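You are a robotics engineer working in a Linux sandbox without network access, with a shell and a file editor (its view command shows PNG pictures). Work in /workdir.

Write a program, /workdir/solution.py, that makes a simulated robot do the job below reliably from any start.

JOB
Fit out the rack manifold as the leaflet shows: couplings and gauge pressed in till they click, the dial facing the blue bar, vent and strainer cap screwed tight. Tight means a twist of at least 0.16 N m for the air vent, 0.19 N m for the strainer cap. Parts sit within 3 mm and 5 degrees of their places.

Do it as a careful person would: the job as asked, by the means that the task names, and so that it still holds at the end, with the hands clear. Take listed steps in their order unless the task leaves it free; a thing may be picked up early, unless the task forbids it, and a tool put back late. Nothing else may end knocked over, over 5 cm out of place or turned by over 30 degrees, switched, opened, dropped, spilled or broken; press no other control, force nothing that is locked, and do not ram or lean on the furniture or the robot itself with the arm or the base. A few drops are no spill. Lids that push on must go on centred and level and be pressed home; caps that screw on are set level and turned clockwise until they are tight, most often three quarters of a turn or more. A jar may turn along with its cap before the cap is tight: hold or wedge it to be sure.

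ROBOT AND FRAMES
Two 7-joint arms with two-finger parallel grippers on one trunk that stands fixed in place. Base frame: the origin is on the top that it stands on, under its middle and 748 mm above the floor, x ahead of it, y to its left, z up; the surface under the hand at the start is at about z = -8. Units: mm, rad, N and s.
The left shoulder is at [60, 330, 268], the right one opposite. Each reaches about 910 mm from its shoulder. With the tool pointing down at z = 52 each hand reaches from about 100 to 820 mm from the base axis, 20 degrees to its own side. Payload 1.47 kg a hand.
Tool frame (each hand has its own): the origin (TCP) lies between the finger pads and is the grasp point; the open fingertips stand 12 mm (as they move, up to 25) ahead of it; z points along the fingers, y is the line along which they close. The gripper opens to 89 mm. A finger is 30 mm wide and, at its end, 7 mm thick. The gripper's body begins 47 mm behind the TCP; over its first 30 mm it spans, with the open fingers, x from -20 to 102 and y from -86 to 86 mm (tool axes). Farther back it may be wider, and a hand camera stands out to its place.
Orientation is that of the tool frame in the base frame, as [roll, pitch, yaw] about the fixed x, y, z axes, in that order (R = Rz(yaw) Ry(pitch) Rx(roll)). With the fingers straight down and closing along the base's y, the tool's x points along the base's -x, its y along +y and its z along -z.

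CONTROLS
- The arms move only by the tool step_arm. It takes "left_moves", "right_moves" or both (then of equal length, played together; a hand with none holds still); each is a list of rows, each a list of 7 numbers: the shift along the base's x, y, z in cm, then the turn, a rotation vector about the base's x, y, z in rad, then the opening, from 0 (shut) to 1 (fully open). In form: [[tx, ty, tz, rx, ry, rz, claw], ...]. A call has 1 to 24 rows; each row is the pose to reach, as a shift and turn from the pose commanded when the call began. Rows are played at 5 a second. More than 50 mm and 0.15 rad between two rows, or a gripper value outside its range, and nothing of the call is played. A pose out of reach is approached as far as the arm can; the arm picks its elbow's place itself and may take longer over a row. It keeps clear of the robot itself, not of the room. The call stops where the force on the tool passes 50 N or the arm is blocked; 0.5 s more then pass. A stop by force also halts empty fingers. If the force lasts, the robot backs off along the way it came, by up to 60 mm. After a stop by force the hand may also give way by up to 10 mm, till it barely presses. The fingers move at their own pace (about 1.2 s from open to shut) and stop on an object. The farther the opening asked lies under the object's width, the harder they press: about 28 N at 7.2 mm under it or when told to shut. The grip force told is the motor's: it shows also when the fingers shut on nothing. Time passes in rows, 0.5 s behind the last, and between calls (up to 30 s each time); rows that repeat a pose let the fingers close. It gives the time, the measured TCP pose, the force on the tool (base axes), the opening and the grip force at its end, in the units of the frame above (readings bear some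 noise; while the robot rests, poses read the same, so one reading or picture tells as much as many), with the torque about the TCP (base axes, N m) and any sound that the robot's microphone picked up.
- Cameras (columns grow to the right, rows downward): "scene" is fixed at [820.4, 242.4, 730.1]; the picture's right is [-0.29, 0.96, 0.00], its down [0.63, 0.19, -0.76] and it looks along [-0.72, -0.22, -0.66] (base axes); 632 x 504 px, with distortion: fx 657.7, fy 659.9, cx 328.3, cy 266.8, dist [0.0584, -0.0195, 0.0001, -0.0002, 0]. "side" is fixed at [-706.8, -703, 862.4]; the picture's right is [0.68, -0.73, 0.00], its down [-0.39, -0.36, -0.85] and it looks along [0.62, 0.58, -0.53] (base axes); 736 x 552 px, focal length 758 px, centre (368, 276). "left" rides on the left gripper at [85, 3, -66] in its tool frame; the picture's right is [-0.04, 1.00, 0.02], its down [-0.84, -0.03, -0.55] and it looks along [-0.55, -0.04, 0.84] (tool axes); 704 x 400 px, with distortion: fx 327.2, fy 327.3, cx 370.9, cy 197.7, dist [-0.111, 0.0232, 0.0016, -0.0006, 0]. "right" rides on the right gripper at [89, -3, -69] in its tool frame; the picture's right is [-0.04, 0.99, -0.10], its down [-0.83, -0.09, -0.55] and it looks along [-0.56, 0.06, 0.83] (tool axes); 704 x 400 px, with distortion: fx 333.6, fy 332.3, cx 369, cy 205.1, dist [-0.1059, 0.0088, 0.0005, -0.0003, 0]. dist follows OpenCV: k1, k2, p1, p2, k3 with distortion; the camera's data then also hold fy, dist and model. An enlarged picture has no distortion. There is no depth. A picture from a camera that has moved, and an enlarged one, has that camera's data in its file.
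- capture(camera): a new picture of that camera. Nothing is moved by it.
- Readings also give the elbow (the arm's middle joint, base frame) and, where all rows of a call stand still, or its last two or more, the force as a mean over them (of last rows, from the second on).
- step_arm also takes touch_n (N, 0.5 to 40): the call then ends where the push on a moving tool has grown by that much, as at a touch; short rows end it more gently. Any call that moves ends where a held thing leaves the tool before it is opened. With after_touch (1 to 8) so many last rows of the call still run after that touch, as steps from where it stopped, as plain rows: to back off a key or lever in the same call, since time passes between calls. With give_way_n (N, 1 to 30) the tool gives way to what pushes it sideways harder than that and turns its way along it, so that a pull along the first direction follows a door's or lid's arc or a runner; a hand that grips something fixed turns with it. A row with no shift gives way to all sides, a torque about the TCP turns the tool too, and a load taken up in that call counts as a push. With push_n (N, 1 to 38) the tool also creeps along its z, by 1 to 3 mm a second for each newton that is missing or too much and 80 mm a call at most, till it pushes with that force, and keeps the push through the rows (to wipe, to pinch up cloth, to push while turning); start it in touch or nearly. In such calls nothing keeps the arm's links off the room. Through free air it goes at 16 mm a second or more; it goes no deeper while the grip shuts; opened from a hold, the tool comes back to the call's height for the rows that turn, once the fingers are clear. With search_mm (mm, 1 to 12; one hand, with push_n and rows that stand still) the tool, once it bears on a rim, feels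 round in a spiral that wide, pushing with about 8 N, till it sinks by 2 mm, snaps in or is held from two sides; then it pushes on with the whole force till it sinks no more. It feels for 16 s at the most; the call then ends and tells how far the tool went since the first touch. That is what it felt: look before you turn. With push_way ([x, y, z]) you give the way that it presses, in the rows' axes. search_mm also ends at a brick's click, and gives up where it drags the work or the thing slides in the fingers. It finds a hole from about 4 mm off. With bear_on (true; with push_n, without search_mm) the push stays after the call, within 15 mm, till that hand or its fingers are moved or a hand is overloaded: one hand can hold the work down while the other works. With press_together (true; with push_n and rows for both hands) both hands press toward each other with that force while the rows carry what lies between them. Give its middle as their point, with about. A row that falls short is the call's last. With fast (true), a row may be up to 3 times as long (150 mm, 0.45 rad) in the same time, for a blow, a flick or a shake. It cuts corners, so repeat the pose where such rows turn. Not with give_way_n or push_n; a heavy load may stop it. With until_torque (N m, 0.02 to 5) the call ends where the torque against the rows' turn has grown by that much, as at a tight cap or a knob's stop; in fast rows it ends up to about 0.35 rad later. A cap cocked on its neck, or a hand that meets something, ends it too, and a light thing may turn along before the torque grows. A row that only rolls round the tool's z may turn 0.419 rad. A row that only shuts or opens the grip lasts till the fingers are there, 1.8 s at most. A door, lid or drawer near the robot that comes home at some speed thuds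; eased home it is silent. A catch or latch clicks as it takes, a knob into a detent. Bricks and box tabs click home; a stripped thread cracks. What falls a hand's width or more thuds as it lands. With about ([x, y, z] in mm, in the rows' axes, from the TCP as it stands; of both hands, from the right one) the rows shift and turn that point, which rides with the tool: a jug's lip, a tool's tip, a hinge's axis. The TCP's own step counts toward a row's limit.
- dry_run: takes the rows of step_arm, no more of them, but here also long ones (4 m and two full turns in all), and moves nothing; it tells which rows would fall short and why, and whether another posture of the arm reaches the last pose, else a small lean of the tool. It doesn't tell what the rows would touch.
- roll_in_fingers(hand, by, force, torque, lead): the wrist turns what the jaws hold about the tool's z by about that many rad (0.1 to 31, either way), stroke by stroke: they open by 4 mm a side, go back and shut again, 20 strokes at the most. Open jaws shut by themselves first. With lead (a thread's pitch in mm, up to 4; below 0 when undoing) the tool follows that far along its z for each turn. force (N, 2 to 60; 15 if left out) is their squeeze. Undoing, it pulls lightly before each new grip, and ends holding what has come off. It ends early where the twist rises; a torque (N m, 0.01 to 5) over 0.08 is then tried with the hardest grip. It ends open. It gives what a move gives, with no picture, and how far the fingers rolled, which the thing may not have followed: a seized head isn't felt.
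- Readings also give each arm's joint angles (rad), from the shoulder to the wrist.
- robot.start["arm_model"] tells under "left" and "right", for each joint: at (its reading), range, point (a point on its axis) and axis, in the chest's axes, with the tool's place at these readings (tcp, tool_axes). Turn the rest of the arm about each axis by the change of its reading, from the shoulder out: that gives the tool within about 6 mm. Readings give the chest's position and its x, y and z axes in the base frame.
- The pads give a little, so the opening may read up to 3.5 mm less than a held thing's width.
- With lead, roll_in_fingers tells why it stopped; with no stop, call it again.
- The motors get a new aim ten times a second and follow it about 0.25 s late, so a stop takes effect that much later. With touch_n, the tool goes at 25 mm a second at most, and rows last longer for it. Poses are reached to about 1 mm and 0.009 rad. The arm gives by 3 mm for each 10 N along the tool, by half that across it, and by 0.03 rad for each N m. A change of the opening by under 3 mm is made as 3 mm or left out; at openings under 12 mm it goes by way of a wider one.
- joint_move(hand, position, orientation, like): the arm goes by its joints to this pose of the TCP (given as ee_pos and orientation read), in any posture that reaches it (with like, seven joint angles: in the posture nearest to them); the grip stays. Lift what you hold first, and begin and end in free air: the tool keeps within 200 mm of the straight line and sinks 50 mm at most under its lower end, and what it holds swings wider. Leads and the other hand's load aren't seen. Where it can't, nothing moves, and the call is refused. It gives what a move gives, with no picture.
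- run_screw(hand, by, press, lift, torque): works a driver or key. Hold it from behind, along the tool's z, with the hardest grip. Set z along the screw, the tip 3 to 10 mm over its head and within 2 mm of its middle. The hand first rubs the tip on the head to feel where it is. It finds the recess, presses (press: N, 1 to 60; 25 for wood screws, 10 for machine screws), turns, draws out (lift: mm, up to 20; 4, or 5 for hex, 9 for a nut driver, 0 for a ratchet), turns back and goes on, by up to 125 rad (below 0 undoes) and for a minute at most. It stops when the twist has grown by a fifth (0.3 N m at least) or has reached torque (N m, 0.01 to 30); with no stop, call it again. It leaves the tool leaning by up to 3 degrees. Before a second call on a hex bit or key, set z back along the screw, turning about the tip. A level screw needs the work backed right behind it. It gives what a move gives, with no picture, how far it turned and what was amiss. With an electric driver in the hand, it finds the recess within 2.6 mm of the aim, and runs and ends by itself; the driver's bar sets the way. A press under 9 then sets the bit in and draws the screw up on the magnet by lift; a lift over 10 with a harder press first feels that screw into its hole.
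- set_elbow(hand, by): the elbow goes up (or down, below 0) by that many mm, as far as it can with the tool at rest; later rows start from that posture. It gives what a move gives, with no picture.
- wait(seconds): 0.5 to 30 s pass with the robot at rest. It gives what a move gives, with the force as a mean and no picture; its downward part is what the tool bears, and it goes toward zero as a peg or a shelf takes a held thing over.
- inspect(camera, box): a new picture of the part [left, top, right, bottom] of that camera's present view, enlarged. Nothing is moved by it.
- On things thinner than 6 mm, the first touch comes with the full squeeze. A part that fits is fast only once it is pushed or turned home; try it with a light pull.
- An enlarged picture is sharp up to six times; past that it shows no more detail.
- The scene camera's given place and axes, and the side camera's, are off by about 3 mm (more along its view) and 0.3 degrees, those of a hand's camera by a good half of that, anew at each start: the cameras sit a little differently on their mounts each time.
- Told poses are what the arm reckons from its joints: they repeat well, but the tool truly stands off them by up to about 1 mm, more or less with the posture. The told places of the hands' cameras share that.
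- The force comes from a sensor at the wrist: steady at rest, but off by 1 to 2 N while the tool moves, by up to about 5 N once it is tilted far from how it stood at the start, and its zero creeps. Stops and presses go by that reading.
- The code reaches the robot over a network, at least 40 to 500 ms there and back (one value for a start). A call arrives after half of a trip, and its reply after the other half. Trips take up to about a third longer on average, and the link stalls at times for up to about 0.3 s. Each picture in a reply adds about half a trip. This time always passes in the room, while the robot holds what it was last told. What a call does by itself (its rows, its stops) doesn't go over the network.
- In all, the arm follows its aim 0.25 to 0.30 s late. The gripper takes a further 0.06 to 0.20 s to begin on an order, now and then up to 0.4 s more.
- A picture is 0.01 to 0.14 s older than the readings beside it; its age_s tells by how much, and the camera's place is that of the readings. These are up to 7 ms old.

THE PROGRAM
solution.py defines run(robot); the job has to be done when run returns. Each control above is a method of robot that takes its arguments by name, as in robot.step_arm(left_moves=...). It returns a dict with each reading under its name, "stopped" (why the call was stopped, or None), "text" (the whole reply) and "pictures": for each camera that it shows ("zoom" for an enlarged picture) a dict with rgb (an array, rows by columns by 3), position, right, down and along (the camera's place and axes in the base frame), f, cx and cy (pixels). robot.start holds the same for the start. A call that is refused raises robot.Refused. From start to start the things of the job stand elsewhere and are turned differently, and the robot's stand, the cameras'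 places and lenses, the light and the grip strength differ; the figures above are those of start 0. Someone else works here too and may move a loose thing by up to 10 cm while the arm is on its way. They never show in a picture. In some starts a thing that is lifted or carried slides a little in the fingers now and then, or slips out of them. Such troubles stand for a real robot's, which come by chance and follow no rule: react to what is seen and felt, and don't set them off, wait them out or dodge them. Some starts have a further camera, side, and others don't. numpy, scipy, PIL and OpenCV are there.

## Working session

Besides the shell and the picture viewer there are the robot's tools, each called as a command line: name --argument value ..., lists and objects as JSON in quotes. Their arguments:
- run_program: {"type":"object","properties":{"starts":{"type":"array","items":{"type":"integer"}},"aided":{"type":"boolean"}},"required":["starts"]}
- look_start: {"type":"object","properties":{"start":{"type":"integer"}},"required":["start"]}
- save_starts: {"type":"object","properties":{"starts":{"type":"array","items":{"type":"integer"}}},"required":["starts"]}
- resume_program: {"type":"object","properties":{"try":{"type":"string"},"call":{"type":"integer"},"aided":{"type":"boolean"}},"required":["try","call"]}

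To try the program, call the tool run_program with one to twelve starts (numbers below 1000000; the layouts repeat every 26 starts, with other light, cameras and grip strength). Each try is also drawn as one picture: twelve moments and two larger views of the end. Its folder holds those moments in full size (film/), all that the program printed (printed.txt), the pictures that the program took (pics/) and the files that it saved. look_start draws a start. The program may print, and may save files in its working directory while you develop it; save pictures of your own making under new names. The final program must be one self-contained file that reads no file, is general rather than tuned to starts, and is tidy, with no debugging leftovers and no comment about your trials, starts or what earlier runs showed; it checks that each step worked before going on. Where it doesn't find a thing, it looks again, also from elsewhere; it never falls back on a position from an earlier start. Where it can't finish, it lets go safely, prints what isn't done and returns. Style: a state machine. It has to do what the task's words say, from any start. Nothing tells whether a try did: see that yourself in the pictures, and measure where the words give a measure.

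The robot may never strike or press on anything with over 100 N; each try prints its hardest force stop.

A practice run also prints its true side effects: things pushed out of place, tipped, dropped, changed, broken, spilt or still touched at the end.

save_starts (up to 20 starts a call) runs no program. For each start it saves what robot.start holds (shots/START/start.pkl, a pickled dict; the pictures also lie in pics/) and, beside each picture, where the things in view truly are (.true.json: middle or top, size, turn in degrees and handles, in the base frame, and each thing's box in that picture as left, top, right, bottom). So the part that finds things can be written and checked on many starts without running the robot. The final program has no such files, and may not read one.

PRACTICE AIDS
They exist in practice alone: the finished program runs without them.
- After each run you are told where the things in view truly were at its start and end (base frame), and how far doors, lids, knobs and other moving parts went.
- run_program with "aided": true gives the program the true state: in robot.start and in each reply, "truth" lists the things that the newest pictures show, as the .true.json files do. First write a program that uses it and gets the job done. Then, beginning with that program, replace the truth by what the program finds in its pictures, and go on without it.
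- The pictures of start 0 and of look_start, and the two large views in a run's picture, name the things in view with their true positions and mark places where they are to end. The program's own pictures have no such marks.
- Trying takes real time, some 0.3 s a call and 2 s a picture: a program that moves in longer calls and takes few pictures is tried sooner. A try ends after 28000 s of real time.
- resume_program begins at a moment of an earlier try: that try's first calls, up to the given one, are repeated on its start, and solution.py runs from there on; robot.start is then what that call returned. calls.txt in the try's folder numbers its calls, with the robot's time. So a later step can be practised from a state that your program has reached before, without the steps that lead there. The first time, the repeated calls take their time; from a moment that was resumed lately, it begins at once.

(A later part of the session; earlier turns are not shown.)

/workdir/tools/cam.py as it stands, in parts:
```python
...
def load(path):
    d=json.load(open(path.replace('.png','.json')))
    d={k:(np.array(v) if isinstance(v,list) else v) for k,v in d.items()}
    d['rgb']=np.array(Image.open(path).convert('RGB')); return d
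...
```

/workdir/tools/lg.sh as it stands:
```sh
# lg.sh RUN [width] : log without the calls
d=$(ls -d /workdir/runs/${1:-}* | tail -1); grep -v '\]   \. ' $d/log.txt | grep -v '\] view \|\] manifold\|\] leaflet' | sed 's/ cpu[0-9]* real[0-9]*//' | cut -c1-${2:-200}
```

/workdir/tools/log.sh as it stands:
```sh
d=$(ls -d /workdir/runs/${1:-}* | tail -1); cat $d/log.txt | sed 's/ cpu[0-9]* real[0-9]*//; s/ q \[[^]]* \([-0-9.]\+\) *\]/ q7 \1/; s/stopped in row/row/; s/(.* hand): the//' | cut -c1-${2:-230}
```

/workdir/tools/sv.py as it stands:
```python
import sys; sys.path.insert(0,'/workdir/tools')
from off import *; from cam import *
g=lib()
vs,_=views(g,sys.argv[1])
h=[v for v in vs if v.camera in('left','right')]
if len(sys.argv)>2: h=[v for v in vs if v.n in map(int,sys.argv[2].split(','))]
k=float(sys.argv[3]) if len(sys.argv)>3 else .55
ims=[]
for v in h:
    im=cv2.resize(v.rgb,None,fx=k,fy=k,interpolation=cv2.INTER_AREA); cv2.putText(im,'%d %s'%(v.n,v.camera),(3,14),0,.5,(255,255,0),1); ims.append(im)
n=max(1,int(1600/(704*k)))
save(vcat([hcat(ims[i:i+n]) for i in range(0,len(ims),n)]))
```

```bash
cd /workdir && tail -1 runs/029_start2/log.txt | cut -c1-60; bash tools/lg.sh 029 170 | grep -v "STATE"
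```

```text
[499 1066s cpu64 real897]   . joint r  [-205.8, -628.9, 517.
[7 9s] posture off [ 0.64  0.   -0.64  0.   -0.   -0.    0.  ] [-0.82  0.    0.1   1.39 -0.01  1.73 -1.14]
[42 81s] PLAN [ 448.82 -331.12   10.59] lying right insert cost 2.25 z [-1.  0.  0.] x [ 0. -0.  1.] open 39.28
[46 114s] TRUE red coupling true-model [ 0.1 -0.7 -0.6]  tilt 90 yaw -53.0 model yaw 0 foot/top [-11.6  10.4]
[50 124s] BENCH error -0.34
[52 127s] TAKE miss [ 0.92 -0.58  0.41] width 22.1 22.28
[53 127s] HELD taken red coupling true-model [ 1.3 -1.1  0.3] [-1.7  0.4 -0.3] tilt 90 yaw -143.0 model yaw -17 foot/top [-10.5  11. ]
[58 139s] HELD above red coupling true-model [ 0.1 -0.8 -1.1] [-1.1 -0.1  0.8] tilt 0 yaw 93.0 model yaw 94 foot/top [-0.6 -0.7]
[61 144s] HELD over red coupling true-model [ 0.7 -0.8 -0.4] [-0.4 -0.7  0.8] tilt 0 yaw 93.0 model yaw 93 foot/top [-0.8 -0.9]
[62 147s] SET red coupling depth 6.54 short 6.28 [-0.04  0.08  6.26]
[63 156s] SEARCHED short -0.94 [ 0.06  0.78 -0.94]
[68 163s] TRUE red coupling true-model [-0.2  0.1 -1.3]  tilt 1 yaw 94.0 model yaw 95 foot/top [-1.7 -1.8]
[75 178s] PRESS red coupling high -1.49
[81 187s] PRESSED 23.0 0.01
[83 189s] TRUE red coupling true-model [-0.2  0.1 -0.1]  tilt 0 yaw 94.0 model yaw 95 foot/top [0.4 0.3]
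[83 189s] PLAN [ 181.98 -232.12   10.59] lying left insert cost 2.41 z [-0.94  0.   -0.34] x [ 0.34  0.   -0.94] open 39.28
[92 208s] TRUE red coupling true-model [ 0.1 -0.  -0.6]  tilt 90 yaw -58.0 model yaw 0 foot/top [-11.6  10.4]
[96 218s] BENCH error -0.63
[98 221s] SETBACK the left jaws read 10 mm instead of 22 mm
[100 225s] PLAN [ 181.91 -231.96   10.59] lying left insert cost 1.91 z [-0.94  0.   -0.34] x [-0.34  0.    0.94] open 39.28
[104 235s] TRUE red coupling true-model [-11.9 -86.   -0.6]  tilt 90 yaw 13.0 model yaw 0 foot/top [-16.6  15.4]
[104 235s] SETBACK the red coupling is not where it was
[105 237s] PLAN [ 435.73 -100.26   10.59] lying left insert cost 2.45 z [-0.94  0.   -0.34] x [ 0.34  0.   -0.94] open 39.28
[109 243s] TRUE red coupling true-model [-0.6 -0.3 -0.6]  tilt 90 yaw -122.0 model yaw 0 foot/top [-11.6  10.4]
[113 253s] BENCH error -0.75
[115 256s] TAKE miss [-0.24 -0.07  0.01] width 22.4 22.28
[116 256s] HELD taken red coupling true-model [-0.8 -0.5  0.3] [0.9 0.4 0. ] tilt 90 yaw 148.0 model yaw -132 foot/top [-10.7  11.2]
[121 263s] HELD above red coupling true-model [ 0.1  0.6 -1.4] [1.3 0.6 0.6] tilt 0 yaw -176.0 model yaw -176 foot/top [-0.9 -1. ]
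[124 269s] HELD over red coupling true-model [-0.7  0.  -0.9] [ 1.   0.  -0.3] tilt 0 yaw -176.0 model yaw -176 foot/top [-0.3 -0.4]
[125 272s] SET red coupling depth 6.54 short 5.04 [0.24 0.01 4.91]
[126 287s] SEARCHED short -0.59 [-1.96  0.31 -0.59]
[131 293s] TRUE red coupling true-model [-2.8  0.1 -0.3]  tilt 5 yaw 169.0 model yaw -177 foot/top [-1.7  0.2]
[137 307s] PRESS red coupling high 0.47
[145 322s] PRESSED 33.0 0.11
[147 324s] TRUE red coupling true-model [-0.8  0.1 -0.1]  tilt 0 yaw 170.0 model yaw -177 foot/top [ 0.4 -0.7]
[147 324s] PLAN [ 170.82 -317.08   10.59] lying left insert cost 4.75 z [-0.43 -0.1  -0.9 ] x [ 0.88  0.2  -0.44] open 30.28
[152 332s] TRUE red coupling true-model [-0.1 -1.3 -0.6]  tilt 90 yaw 13.0 model yaw 0 foot/top [-16.6  15.4]
[156 342s] BENCH error -1.54
[158 345s] TAKE miss [-0.22  0.08  0.25] width 22.4 22.28
[159 345s] HELD taken red coupling true-model [ 1.1 -1.   0.1] [ 0.8 -0.8  1. ] tilt 90 yaw 14.0 model yaw 74 foot/top [-15.   16.2]
[164 355s] HELD above red coupling true-model [-1.4 -0.3 -0.9] [1.7 0.1 0.1] tilt 2 yaw -42.0 model yaw -176 foot/top [-1.3 -1.4]
[167 360s] HELD over red coupling true-model [-0.2 -0.1 -1.7] [ 1.  -0.1  1.4] tilt 1 yaw -42.0 model yaw -176 foot/top [-1.1 -1.2]
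[168 363s] SET red coupling depth 6.54 short 6.09 [0.44 0.68 6.02]
[169 368s] SEARCHED short 0.42 [1.54 0.28 0.42]
[174 375s] TRUE red coupling true-model [ 0.7  1.1 -0.3]  tilt 1 yaw -40.0 model yaw -175 foot/top [0.3 0.2]
[179 386s] PRESS red coupling high 0.27
[186 399s] PRESSED 28.0 0.21
[188 401s] TRUE red coupling true-model [-0.3  0.1 -0.1]  tilt 0 yaw -40.0 model yaw -175 foot/top [0.4 0.3]
[188 401s] PLAN [ 425.6  -174.09   10.59] lying left insert cost 1.51 z [-0.94  0.   -0.34] x [ 0.34  0.   -0.94] open 39.28
[192 409s] TRUE blue coupling true-model [-1.1  0.6 -0.6]  tilt 90 yaw -139.0 model yaw 0 foot/top [-11.6  10.4]
[196 419s] BENCH error -0.54
[198 422s] TAKE miss [-0.24  0.45  0.76] width 22.4 22.28
[199 422s] HELD taken blue coupling true-model [-0.7 -0.8  0.7] [ 1.3 -0.1 -0.3] tilt 90 yaw 141.0 model yaw -59 foot/top [-10.3  11.7]
[203 429s] HELD above blue coupling true-model [-0.8 -0.4 -1.5] [ 1.7 -0.3 -0.2] tilt 0 yaw -176.0 model yaw -176 foot/top [-1.  -1.1]
[206 435s] HELD over blue coupling true-model [-0.1  0.3 -1.7] [1.7 0.3 0.5] tilt 0 yaw -176.0 model yaw -176 foot/top [-1.2 -1.3]
[207 438s] SET blue coupling depth 6.54 short 4.73 [0.07 0.02 4.76]
[208 455s] SEARCHED short -3.04 [-1.63 -1.68 -3.04]
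[213 462s] TRUE blue coupling true-model [-2.  -0.6 -2.3]  tilt 4 yaw 176.0 model yaw -172 foot/top [-2.7 -1.8]
[218 475s] PRESS blue coupling high -1.35
[223 483s] PRESSED 18.0 0.71
[225 485s] TRUE blue coupling true-model [-1.   0.4  0.9]  tilt 1 yaw 176.0 model yaw -172 foot/top [0.4 0.3]
[225 485s] PLAN [380.   -29.35  10.59] lying left insert cost 2.32 z [-1.  0.  0.] x [ 0. -0.  1.] open 39.28
[228 491s] TRUE blue coupling true-model [-0.6  1.1 -0.6]  tilt 90 yaw 130.0 model yaw 0 foot/top [-11.6  10.4]
[232 500s] BENCH error -0.28
[234 504s] TAKE miss [ 0.2  -0.06 -0.13] width 22.1 22.28
[235 504s] HELD taken blue coupling true-model [-0.7  1.3 -0.4] [-1.4 -0.3  0.4] tilt 90 yaw 47.0 model yaw 58 foot/top [-11.4  10.5]
[241 514s] HELD above blue coupling true-model [ 1.3  0.1 -1.8] [-1.8  0.   1.3] tilt 0 yaw -176.0 model yaw -176 foot/top [-1.3 -1.4]
[244 519s] HELD over blue coupling true-model [ 0.2  0.4 -1. ] [-1.  -0.4  0.2] tilt 0 yaw -175.0 model yaw -176 foot/top [-0.5 -1.6]
[245 522s] SET blue coupling depth 6.54 short 5.15 [-0.27 -0.29  5.16]
[246 534s] SEARCHED short -0.54 [-0.27  0.01 -0.54]
[251 541s] TRUE blue coupling true-model [-0.6  0.4 -1.3]  tilt 1 yaw -175.0 model yaw -174 foot/top [-0.7 -0.8]
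[257 557s] PRESS blue coupling high -0.85
[264 569s] PRESSED 28.0 0.31
[266 571s] TRUE blue coupling true-model [-0.6  0.4 -0.1]  tilt 0 yaw -175.0 model yaw -174 foot/top [0.4 0.3]
[266 571s] PLAN [180.29 -14.09  10.59] lying left insert cost 2.67 z [-0.94  0.   -0.34] x [-0.34  0.    0.94] open 39.28
[269 578s] TRUE blue coupling true-model [-0.6  1.  -0.6]  tilt 90 yaw 120.0 model yaw 0 foot/top [-11.6  10.4]
[273 587s] BENCH error -0.51
[275 591s] TAKE miss [-0.05  0.06  0.37] width 22.4 22.28
[276 591s] HELD taken blue coupling true-model [-0.6  1.   0.4] [-1.3  0.   0. ] tilt 90 yaw -150.0 model yaw 112 foot/top [-10.3  11.1]
[280 598s] HELD above blue coupling true-model [-0.8  0.4 -1. ] [-1.2 -0.1 -0.5] tilt 1 yaw 162.0 model yaw 162 foot/top [-0.5 -0.5]
[283 604s] HELD over blue coupling true-model [-0.8  0.4 -0.9] [-1.1 -0.2 -0.5] tilt 1 yaw 162.0 model yaw 162 foot/top [-1.4 -1.4]
[284 606s] SET blue coupling depth 6.54 short 5.39 [ 0.   -0.31  5.41]
[285 624s] SEARCHED short -1.99 [ 0.3  -0.11 -1.99]
[290 630s] TRUE blue coupling true-model [-0.2  1.3 -1.3]  tilt 1 yaw 152.0 model yaw 165 foot/top [-1.7 -1.8]
[295 644s] PRESS blue coupling high -1.27
[301 655s] PRESSED 23.0 0.11
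[303 656s] TRUE blue coupling true-model [-0.2  0.3 -0.1]  tilt 0 yaw 152.0 model yaw 165 foot/top [ 0.4 -0.7]
[303 656s] PLAN [ 215.37 -337.42   23.57] standing left insert cost 1.64 z [-0.08 -0.18 -0.98] x [ 0.38  0.91 -0.2 ] open 26.2
[306 660s] TRUE strainer true-model [ 0.2  0.2 -0.6]  tilt 0 yaw -82.0 model yaw 0 foot/top [-0.5 -0.7]
[310 670s] TAKE miss [-0.05  0.69 -0.45] width 9.2 9.2
[311 670s] HELD taken strainer true-model [-0.5  0.4 -1. ] [ 0.4 -0.7  1. ] tilt 1 yaw -82.0 model yaw 0 foot/top [-0.9 -1.1]
[314 674s] HELD above strainer true-model [-0.2  0.1 -0.6] [ 0.1 -0.2  0.6] tilt 1 yaw -78.0 model yaw 4 foot/top [-1.5 -0.7]
[317 679s] HELD over strainer true-model [ 0.   0.4 -1.2] [ 0.7 -0.1  1.1] tilt 1 yaw -78.0 model yaw 4 foot/top [-1.1 -0.3]
[319 689s] SET strainer depth 34.75 short 0.77 [-0.05  0.32  0.71]
[324 696s] TRUE strainer true-model [-1.   0.7 -0.8]  tilt 0 yaw -77.0 model yaw 4 foot/top [-0.7 -0.9]
[325 696s] TRUE strainer true-model [-1.   0.7 -0.8]  tilt 0 yaw -77.0 model yaw 4 foot/top [-0.7 -0.9]
[325 696s] PLAN [ 262.98 -580.     11.56] standing right insert cost 2.19 z [ 0.  0. -1.] x [ 0.92 -0.38  0.  ] open 59.31
[334 716s] TRUE strainer cap true-model [-1.3  1.  -0.6]  tilt 0 yaw 56.0 model yaw 0 foot/top [-0.5 -0.7]
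[338 725s] TAKE miss [-0.04  0.11 -0.56] width 41.2 42.31
[339 725s] HELD taken strainer cap true-model [-1.2  0.  -1.1] [-1.1  0.4  1.1] tilt 0 yaw 56.0 model yaw 0 foot/top [-1.  -1.2]
[340 728s] refused [-1.24 -0.5   0.6   2.6  -1.21 -0.24 -0.33]
[342 736s] refused [-1.48 -0.71  1.07  2.46 -2.47 -1.17 -0.12]
[345 747s] HELD above strainer cap true-model [-0.2 -0.8 -1.2] [-0.3 -0.8  1.2] tilt 0 yaw -143.0 model yaw 162 foot/top [-1.1 -1.3]
[348 752s] HELD over strainer cap true-model [-0.2 -0.6 -1.2] [-0.2 -0.6  1.2] tilt 0 yaw -143.0 model yaw 161 foot/top [-1.1 -1.3]
[349 755s] SET strainer cap depth 2.55 short 3.08 [0.19 0.16 3.03]
[350 761s] SEARCHED short 2.03 [-0.51  0.86  2.03]
[350 761s] SETBACK the strainer cap does not go into its port
[351 762s] SETBACK the right arm was stopped on its way
[370 802s] posture off [ 0.53 -0.   -0.52 -0.   -0.01  0.    0.01] [-1.47 -0.02  0.02  1.37  0.11  1.74 -0.36]
[380 819s] SETBACK no strainer cap was found
[380 819s] PLAN [ 310.6  -680.57   12.84] lying right insert cost 1.68 z [-0.94  0.   -0.34] x [-0.34  0.    0.94] open 43.57
[383 825s] TRUE air vent true-model [ 2.1  0.  -0.8]  tilt 90 yaw 170.0 model yaw 0 foot/top [-13.8  12.2]
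[387 835s] BENCH error -0.96
[389 838s] TAKE miss [0.19 0.19 0.6 ] width 26.9 26.57
[390 838s] HELD taken air vent true-model [ 2.1 -0.8  0.8] [ 1.8  0.5 -1.5] tilt 90 yaw -98.0 model yaw 117 foot/top [-13.2  13.7]
[395 846s] HELD above air vent true-model [ 0.3 -1.1  1.6] [ 1.1 -0.3 -1.6] tilt 0 yaw -63.0 model yaw -63 foot/top [1.2 2.1]
[398 851s] HELD over air vent true-model [-0.2 -0.2  1.4] [ 1.3 -0.2 -0.6] tilt 0 yaw -63.0 model yaw -63 foot/top [2.  1.9]
[399 855s] SET air vent depth 4.6 short None [-0.33  0.66 -1.5 ]
[403 860s] TRUE air vent true-model [ 0.1 -0.  -0.2]  tilt 0 yaw -63.0 model yaw -63 foot/top [0.3 0.2]
[411 878s] STROKE 1.9 1.9 [0.1 1.5 3.2] 0.01
[415 889s] STROKE 3.8 5.7 [-0.1  0.  -0.1] 0.0
[419 901s] STROKE 3.8 9.5 [-0.8 -1.1  0.1] -0.01
[423 914s] STROKE 3.81 13.3 [-0.2 -0.2  0. ] 0.01
[427 926s] STROKE 3.81 17.11 [-1.4 -3.5  0. ] -0.01
[431 937s] STROKE 3.81 20.92 [0.2 0.1 0.1] -0.02
[435 946s] STROKE 0.47 21.39 [0.2 0.1 0. ] -0.11
[436 948s] TIGHTEN 0.14
[437 950s] TIGHTEN 0.15
[438 951s] TIGHTEN 0.18
[439 953s] TIGHTEN 0.19
[440 955s] TIGHTEN 0.24
[441 957s] SCREWED 21.39
[443 958s] TRUE air vent true-model [ 0.1 -0.  -0.1]  tilt 0 yaw 144.0 model yaw -63 foot/top [0.4 0.3]
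[443 958s] PLAN [ 429.65 -657.38   10.13] lying right insert cost 1.5 z [-0.94  0.   -0.34] x [-0.34  0.    0.94] open 62.17
[447 966s] TRUE gauge true-model [-1.3  0.3 -1.1]  tilt 90 yaw 78.0 model yaw 0 foot/top [-11.1   9.9]
[451 976s] BENCH error -0.85
[453 980s] TAKE miss [ 0.25 -0.01  0.27] width 44.8 45.17
[454 980s] HELD taken gauge true-model [-1.6  0.3  0.2] [-1.6  0.   0.3] tilt 90 yaw 78.0 model yaw 173 foot/top [-9.5 10.9]
[455 982s] refused [-1.15  0.74  0.94  1.8   0.09  1.92 -2.45]
[458 993s] HELD above gauge true-model [-0.1 -0.5 -2. ] [-1.9 -0.5  0.4] tilt 0 yaw -131.0 model yaw -41 foot/top [-1.9 -2.1]
[461 998s] HELD over gauge true-model [ 0.2  0.2 -2.3] [-2.2  0.3  0.7] tilt 0 yaw -131.0 model yaw -41 foot/top [-2.2 -1.4]
[462 1002s] SET gauge depth 11.65 short 2.23 [ 0.46 -0.14  2.08]
[467 1009s] TRUE gauge true-model [ 0.2 -0.6  0.3]  tilt 0 yaw -131.0 model yaw -41 foot/top [0.4 0.2]
[470 1012s] TRUE gauge true-model [ 0.2 -0.6  0.3]  tilt 0 yaw -131.0 model yaw -41 foot/top [0.4 0.2]
[473 1017s] TRUE gauge true-model [ 0.2 -0.6  0.3]  tilt 0 yaw -131.0 model yaw -41 foot/top [0.4 0.2]
[484 1037s] TRUE gauge true-model [0.2 0.4 0.3]  tilt 0 yaw -86.0 model yaw 4 foot/top [0.4 0.2]
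[489 1048s] PRESS gauge high 0.52
[495 1058s] PRESSED 23.0 0.42
[497 1060s] TRUE gauge true-model [0.2 0.4 0.3]  tilt 0 yaw -86.0 model yaw 4 foot/top [0.4 0.2]
```

```bash
cd /workdir && bash tools/log.sh 029 330 | awk -F'[[ ]' '($2>=348 && $2<=354) || ($2>=431 && $2<=441)' | grep '  \. '; grep -i -m6 "refus" runs/029_start2/calls.txt | cut -c1-400; sed -n 340,346p runs/029_start2/calls.txt | cut -c1-250; bash tools/log.sh 029 400 | grep search_mm | sed 's/{.*-1\]}//; s/the commanded pose.*one//' | cut -c1-260
```

```text
[349 755s]   . step_ r {'touch_n': 3.0} [303.2, -316.5, 114.7] F [0.0, 0.5, 0.4] T [-0.05, 0.0, 0.0] w 41.2 26.7 q7 0.35 row 6  force on the tool changed by as much as was asked; the commanded pose now lies on the row's lin {'stops so far': '1, the hardest at 50 N'}
[350 761s]   . step_ r {'search_mm': 4, 'push_n': 8, 'push_way': [0, 0, -1]} [302.5, -315.8, 113.7] F [0.9, 0.3, 0.5] T [-0.08, -0.01, -0.02] w 41.2 26.2 q7 0.34 row 4 (right hand): it sank and bears again, or is held from two sides; the commanded pose is now the measured one {'the right tool went since the first touch': [-0.7, 
[351 762s]   . step_ r  [302.0, -314.6, 129.9] F [-0.8, -0.2, 12.1] T [0.1, -0.09, 0.02] w 29.1 4.7 q7 0.3 row 4  force on the tool passed its limit at 52 N (the readings are from after the stop); the commande {'stops so far': '2, the hardest at 52 N'}
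[352 765s]   . step_ r  [302.3, -314.5, 130.1] F [0.1, 0.3, 0.0] T [-0.04, 0.01, -0.02] w 52.1 0.1 q7 0.31  {'stops so far': '2, the hardest at 52 N'}
[353 767s]   . step_ r  [300.8, -314.4, 178.6] F [0.2, 0.2, -0.2] T [-0.04, 0.02, -0.01] w 52.1 0.0 q7 0.26  {'stops so far': '2, the hardest at 52 N'}
[354 769s]   . joint r  [536.7, -566.3, 373.2] F [-1.1, -1.5, -1.6] T [-0.02, -0.24, 0.25] w 52.1 0.1 q7 0.17  {'stops so far': '2, the hardest at 52 N'}
[431 937s]   . step_ r {'until_torque': 0.096} [308.3, -385.7, 100.8] F [0.4, 0.5, 0.4] T [-0.06, 0.02, 0.0] w 26.3 27.6 q7 0.95  {'stops so far': '2, the hardest at 52 N'}
[432 939s]   . step_ r  [308.3, -385.7, 100.7] F [0.2, 0.3, 0.2] T [-0.04, 0.01, 0.01] w 36.4 0.1 q7 0.94  {'stops so far': '2, the hardest at 52 N'}
[433 942s]   . step_ r  [308.6, -385.5, 101.1] F [0.4, 0.4, 0.2] T [-0.05, 0.04, 0.01] w 36.4 0.1 q7 -2.07  {'stops so far': '2, the hardest at 52 N'}
[434 944s]   . step_ r  [308.4, -385.4, 101.1] F [-1.0, 0.7, 0.4] T [-0.05, 0.05, -0.01] w 26.0 28.2 q7 -2.07  {'stops so far': '2, the hardest at 52 N'}
[435 946s]   . step_ r {'until_torque': 0.096} [308.5, -385.5, 101.0] F [0.4, 0.5, 0.3] T [-0.03, 0.04, -0.12] w 26.0 27.8 q7 -1.79 row 3  torque grew by the amount asked; the commanded pose is now the measured one {'stops so far': '2, the hardest at 52 N'}
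[436 948s]   . step_ r  [308.5, -385.5, 101.0] F [0.3, 0.1, 0.4] T [-0.05, 0.04, 0.13] w 26.0 27.8 q7 -1.77  {'stops so far': '2, the hardest at 52 N'}
[437 950s]   . step_ r  [308.5, -385.5, 100.9] F [0.6, 0.3, 0.3] T [-0.05, 0.05, 0.14] w 26.0 28.4 q7 -1.75  {'stops so far': '2, the hardest at 52 N'}
[438 951s]   . step_ r  [308.5, -385.5, 100.9] F [0.3, 0.4, 0.4] T [-0.05, 0.01, 0.17] w 26.0 27.5 q7 -1.74  {'stops so far': '2, the hardest at 52 N'}
[439 953s]   . step_ r  [308.5, -385.5, 100.9] F [-0.1, 0.3, 0.3] T [-0.06, 0.0, 0.18] w 26.0 27.6 q7 -1.72  {'stops so far': '2, the hardest at 52 N'}
[440 955s]   . step_ r  [308.5, -385.5, 100.9] F [0.3, 0.5, 0.4] T [-0.08, 0.02, 0.23] w 26.0 27.6 q7 -1.7  {'stops so far': '2, the hardest at 52 N'}
[441 957s]   . step_ r  [308.5, -385.5, 100.9] F [0.2, 0.5, 0.4] T [-0.08, 0.0, 0.0] w 36.7 0.0 q7 -1.69  {'stops so far': '2, the hardest at 52 N'}
340 727.5 s step_arm
341 733.5 s step_arm
342 736.5 s step_arm
343 742.4 s step_arm
344 747.1 s step_arm
345 747.4 s capture
346 750.7 s step_arm
[63 156s]   . step_ r  [351.2, -125.3, 95.7] F [0.8, -2.8, -0.8] T [-0.14, 0.01, -0.15] w 22.1 27.9 q7 2.47 row 4 (right hand): it sank and bears again, or is held from two sides;  {'the right tool went since the first touch': [0.1, 0.6, -6.8]}
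[126 287s]   . step_ l  [334.8, -193.1, 93.8] F [-1.1, 0.6, 0.0] T [0.02, -0.12, -0.03] w 21.6 28.0 q7 -0.67 row 4 (left hand): it sank and bears again, or is held from two sides;  {'the left tool went since the first touch': [-2.7, 0.4, -5.0]}
[169 368s]   . step_ l  [341.0, -248.7, 115.9] F [0.0, -0.2, 0.2] T [0.03, -0.04, 0.01] w 22.1 27.8 q7 -1.39 row 4 (left hand): it sank and bears again, or is held from two sides;  {'the left tool went since the first touch': [0.9, 0.4, -5.3]}
[208 455s]   . step_ l  [270.4, -148.4, 98.5] F [2.0, 4.4, 9.2] T [0.21, -0.34, -0.05] w 21.6 27.6 q7 -0.59  {'the left tool went since the first touch': [-2.2, -1.8, -4.6], 'stops so far': '1, the hardest at 50 N'}
[246 534s]   . step_ l  [279.3, -197.4, 96.1] F [-2.7, 1.0, -0.1] T [0.07, -0.05, -0.05] w 22.1 27.9 q7 2.59 row 4 (left hand): it sank and bears again, or is held from two sides;  {'left hand out of reach, approached as far as the arm can': "row 4 (row 4: the
[285 624s]   . step_ l  [280.4, -241.4, 92.4] F [2.6, -4.9, -0.6] T [-0.2, -0.2, -0.14] w 21.6 27.9 q7 2.54  {'the left tool went since the first touch': [-0.6, 0.6, -6.1], 'stops so far': '1, the hardest at 50 N'}
[350 761s]   . step_ r  [302.5, -315.8, 113.7] F [0.9, 0.3, 0.5] T [-0.08, -0.01, -0.02] w 41.2 26.2 q7 0.34 row 4 (right hand): it sank and bears again, or is held from two sides;  {'the right tool went since the first touch': [-0.7, 0.4, -0.8], 'stops so far
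```

View /workdir/runs/029_start2/film.png

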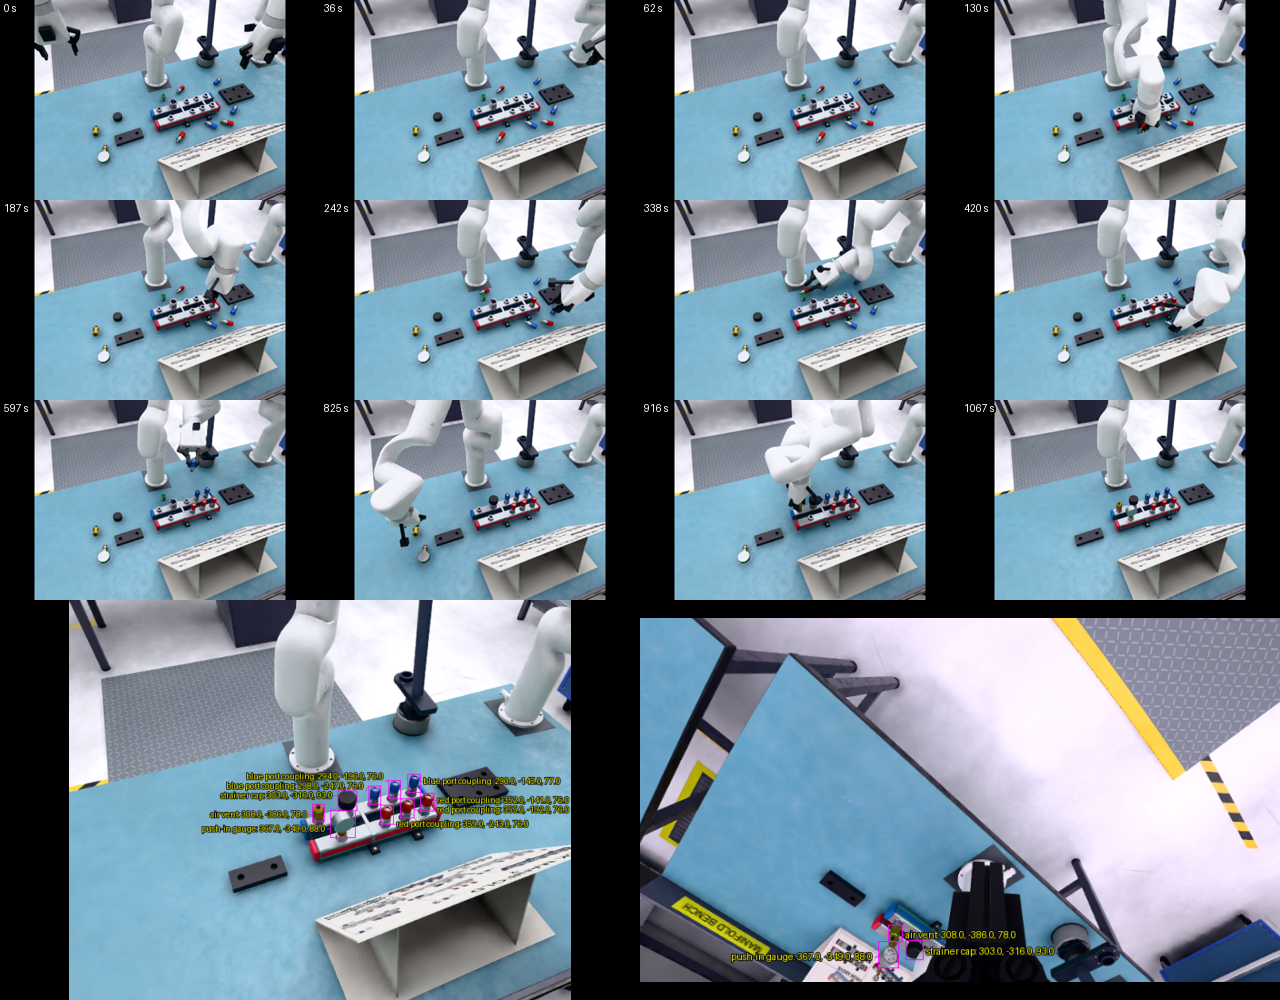

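```bash
cd /workdir && bash tools/log.sh 029 420 | grep -B3 -A2 -m1 'stops so far' | cut -c1-380; echo; bash tools/log.sh 029 135 | grep -B3 '\] SET ' | grep '  \. '; grep 'out of reach' runs/029_start2/log.txt | sed 's/.*out of reach//' | cut -c1-300; python3 - <<'EOF'
import pickle
d=pickle.load(open('/workdir/runs/029_start2/dbg.pkl','rb'))
print(d['views'][-1]['truth'][:10])
EOF
```

```text
[181 390s]   . step_ l  [358.6, -243.3, 133.5] F [0.8, -0.5, 12.7] T [0.01, -0.02, 0.0] w 0.0 21.9 q7 -1.47  
[182 392s]   . step_ l  [358.9, -243.2, 133.0] F [-0.1, -1.1, 16.7] T [0.04, 0.07, -0.01] w 0.0 22.3 q7 -1.47  
[183 393s]   . step_ l  [358.8, -242.9, 132.1] F [0.5, -0.4, 21.4] T [-0.06, 0.01, 0.0] w 0.0 22.5 q7 -1.47  
[184 395s]   . step_ l  [358.3, -242.2, 128.2] F [0.2, 0.6, 1.0] T [0.04, 0.12, -0.01] w 0.0 21.4 q7 -1.46 row 4  force on the tool passed its limit at 50 N (the readings are from after the stop); the commanded {'heard': 'snap', 'stops so far': '1, the hardest at 50 N'}
[185 397s]   . step_ l  [358.8, -242.7, 128.0] F [0.7, -0.8, 13.3] T [-0.01, 0.06, 0.0] w 0.0 22.4 q7 -1.47  {'stops so far': '1, the hardest at 50 N'}
[186 399s]   . step_ l  [358.7, -242.6, 128.1] F [0.6, -2.0, 4.0] T [-0.09, 0.06, 0.01] w 0.0 22.0 q7 -1.46  {'stops so far': '1, the hardest at 50 N'}

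[60 144s]   . step_ r {'touch_n': 3.0} [351.4, -126.2, 106.7] F [1.3, -2.7, -1.6] T [-0.14, 0.0, -0.16] w 22.1 27.8 q7 2.48  
[62 147s]   . step_ r {'touch_n': 3.0} [351.1, -126.0, 102.9] F [0.6, -2.2, -1.4] T [-0.14, 0.02, -0.15] w 22.1 27.9 q7 2.48 row 7  for
[123 269s]   . step_ l {'touch_n': 3.0} [336.7, -193.4, 105.0] F [-0.6, 0.0, -1.6] T [0.03, -0.1, -0.01] w 22.4 27.9 q7 -0.7  
[125 272s]   . step_ l {'touch_n': 3.0} [337.0, -193.4, 99.3] F [-0.3, -0.4, -0.3] T [-0.01, -0.07, -0.03] w 22.4 27.8 q7 -0.69 row 9  
[166 360s]   . step_ l {'touch_n': 3.0} [340.3, -249.0, 126.8] F [0.1, 0.1, -0.7] T [-0.02, 0.06, -0.01] w 22.4 27.7 q7 -1.43  
[168 363s]   . step_ l {'touch_n': 3.0} [339.9, -248.3, 121.5] F [-0.4, 0.3, 0.0] T [0.05, 0.0, 0.01] w 22.4 28.1 q7 -1.42 row 8  force
[205 435s]   . step_ l {'touch_n': 3.0} [272.1, -146.7, 112.0] F [-0.5, 0.2, -1.4] T [0.01, -0.06, -0.06] w 22.4 27.8 q7 -0.61  {'stops
[207 438s]   . step_ l {'touch_n': 3.0} [272.1, -146.7, 106.3] F [0.0, -0.2, -1.7] T [0.0, -0.09, -0.05] w 22.4 28.2 q7 -0.6 row 8  for
[243 519s]   . step_ l {'touch_n': 3.0} [278.8, -196.5, 107.4] F [-0.5, 0.2, -1.6] T [0.03, -0.08, -0.06] w 22.1 28.4 q7 2.54  {'stops 
[245 522s]   . step_ l {'touch_n': 3.0} [279.3, -197.7, 101.8] F [-0.7, -0.6, -1.7] T [0.0, -0.04, -0.05] w 22.1 28.1 q7 2.54 row 9  fo
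[282 604s]   . step_ l {'touch_n': 3.0} [279.7, -241.4, 105.0] F [-0.5, 0.3, -1.0] T [0.0, 0.0, -0.05] w 22.4 27.8 q7 2.5  {'stops so f
[284 606s]   . step_ l {'touch_n': 3.0} [280.1, -241.6, 99.8] F [-0.4, 0.2, -1.2] T [-0.05, -0.07, -0.06] w 22.4 27.7 q7 2.5 row 8  for
[318 685s]   . step_ l {'touch_n': 3.0} [301.6, -320.8, 129.0] F [0.4, 0.0, 0.1] T [0.01, 0.08, -0.02] w 9.2 27.6 q7 2.36  {'stops so f
[319 689s]   . step_ l {'touch_n': 3.0} [301.4, -321.0, 115.0] F [0.3, -0.3, 0.7] T [0.05, 0.07, -0.02] w 9.2 28.3 q7 2.36 row 18  forc
[347 752s]   . step_ r {'touch_n': 3.0} [303.2, -316.4, 118.9] F [0.0, 0.2, -0.1] T [-0.03, -0.01, -0.01] w 41.2 26.7 q7 0.34  {'stops 
[349 755s]   . step_ r {'touch_n': 3.0} [303.2, -316.5, 114.7] F [0.0, 0.5, 0.4] T [-0.05, 0.0, 0.0] w 41.2 26.7 q7 0.35 row 6  force o
[397 851s]   . step_ r {'touch_n': 3.0} [315.7, -401.9, 104.7] F [-2.0, 1.2, -0.5] T [-0.06, -0.15, -0.14] w 26.9 27.3 q7 -2.43  {'stop
[399 855s]   . step_ r {'touch_n': 3.0} [315.0, -400.3, 95.0] F [-1.0, 2.2, -0.8] T [0.0, -0.18, -0.14] w 26.9 28.0 q7 -2.44  {'stops s
[460 998s]   . step_ r {'touch_n': 3.0} [380.5, -361.2, 124.7] F [-0.5, 0.9, -0.2] T [-0.08, -0.14, 0.06] w 44.8 27.2 q7 -2.24  {'stops
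[462 1002s]   . step_ r {'touch_n': 3.0} [381.0, -361.5, 111.2] F [-0.3, 1.1, 1.3] T [-0.07, -0.12, 0.09] w 44.8 27.9 q7 -2.25 row 17  
, approached as far as the arm can': "row 4 (row 4: the arm would meet the robot's body; short by 0.0 mm and 0.0 rad)", 'the left tool went since the first touch': [0.0, 0.3, -4.8], 'stops so far': '1, the hardest at 50 N'}
[{'name': 'mesh strainer', 'centre': [302.0, -316.0, 71.0], 'size': [23.0, 23.0, 48.0], 'yaw': -77.0, 'tilt': 0, 'foot_top_z': [47.0, 95.0]}, {'name': 'blue port coupling', 'centre': [298.0, -247.0, 76.0], 'size': [22.0, 22.0, 55.0], 'yaw': 152.0, 'tilt': 0, 'foot_top_z': [49.0, 103.0]}, {'name': 'blue port coupling', 'centre': [294.0, -196.0, 76.0], 'size': [22.0, 22.0, 55.0], 'yaw': -175.0, 'tilt': 0, 'foot_top_z': [49.0, 104.0]}, {'name': 'blue port coupling', 'centre': [290.0, -145.0, 77.0], 'size': [22.0, 22.0, 55.0], 'yaw': 176.0, 'tilt': 1, 'foot_top_z': [49.0, 104.0]}, {'name': 'red port coupling', 'centre': [359.0, -243.0, 76.0], 'size': [22.0, 22.0, 55.0], 'yaw': -40.0, 'tilt': 0, 'foot_top_z': [49.0, 104.0]}, {'name': 'red port coupling', 'centre': [355.0, -192.0, 76.0], 'size': [22.0, 22.0, 55.0], 'yaw': 170.0, 'tilt': 0, 'foot_top_z': [49.0, 103.0]}, {'name': 'red port coupling', 'centre': [352.0, -141.0, 76.0], 'size': [22.0, 22.0, 55.0], 'yaw': 94.0, 'tilt': 0, 'foot_top_z': [49.0, 104.0]}, {'name': 'strainer cap', 'centre': [303.0, -316.0, 93.0], 'size': [42.0, 42.0, 24.0], 'yaw': -146.0, 'tilt': 0, 'foot_top_z': [81.0, 105.0]}, {'name': 'air vent', 'centre': [308.0, -386.0, 78.0], 'size': [27.0, 27.0, 51.0], 'yaw': 144.0, 'tilt': 0, 'foot_top_z': [53.0, 104.0]}, {'name': 'push-in gauge', 'centre': [367.0, -349.0, 88.0], 'size': [45.0, 21.0, 78.0], 'yaw': -86.0, 'tilt': 0, 'foot_top_z': [49.0, 127.0]}]
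```

```bash
cd /workdir && rm -f view/*; python3 tools/sv.py 029 470,473,58,121,164,314,345,395,458 0.74; bash tools/log.sh 029 100 | awk -F'[[ ]' '($2>=137 && $2<=145) || ($2>=489 && $2<=495)' | grep '  \. '
```

```text
[137 307s]   . step_ l {'touch_n': 3.0} [355.9, -192.1, 134.4] F [0.1, 0.3, 0.9] T [0.03, 0.04, 0.0]
[138 309s]   . step_ l  [356.3, -191.4, 134.3] F [0.7, -0.4, 7.2] T [0.07, -0.04, 0.0] w 0.0 22.4 q7
[139 311s]   . step_ l  [358.1, -191.4, 133.7] F [1.7, 0.6, 12.1] T [0.03, -0.09, -0.01] w 0.0 23.1 
[140 313s]   . step_ l  [359.2, -191.3, 133.2] F [1.6, -1.1, 16.4] T [-0.05, -0.08, 0.01] w 0.0 22.9
[141 314s]   . step_ l  [359.8, -191.1, 132.9] F [1.2, -0.9, 21.2] T [-0.1, 0.02, 0.01] w 0.0 22.3 q
[142 316s]   . step_ l  [360.3, -191.2, 132.1] F [1.7, -1.5, 25.9] T [-0.07, 0.07, 0.0] w 0.0 22.0 q
[143 318s]   . step_ l  [360.0, -191.4, 127.9] F [1.1, -3.5, 26.7] T [-0.18, 0.02, 0.04] w 0.0 21.8 
[144 320s]   . step_ l  [359.9, -191.3, 128.0] F [1.3, -2.4, 13.8] T [-0.04, 0.0, 0.0] w 0.0 21.9 q7
[145 322s]   . step_ l  [360.0, -191.4, 128.0] F [-1.3, 0.9, 4.9] T [0.07, 0.07, 0.01] w 0.0 22.2 q7
[489 1048s]   . step_ r {'touch_n': 3.0} [367.1, -349.6, 152.5] F [0.3, 0.3, 0.6] T [-0.06, 0.04, 0.
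[490 1050s]   . step_ r  [367.1, -349.9, 152.4] F [0.5, 0.5, 7.0] T [-0.09, 0.03, 0.02] w 0.0 21.8 q
[491 1052s]   . step_ r  [366.8, -349.6, 152.3] F [0.8, 0.2, 12.2] T [-0.08, 0.01, 0.01] w 0.0 22.5 
[492 1053s]   . step_ r  [367.1, -349.4, 152.2] F [0.4, 0.0, 17.2] T [-0.02, 0.04, 0.01] w 0.0 21.5 
[493 1055s]   . step_ r  [367.3, -349.6, 151.3] F [0.4, 1.8, 22.3] T [-0.05, 0.05, -0.03] w 0.0 21.9
[494 1056s]   . step_ r  [367.1, -349.5, 151.3] F [1.8, -0.2, 15.1] T [-0.12, 0.02, 0.02] w 0.0 22.0
[495 1058s]   . step_ r  [367.2, -349.5, 151.4] F [0.4, -0.5, 3.9] T [-0.09, 0.05, 0.01] w 0.0 22.8 
```

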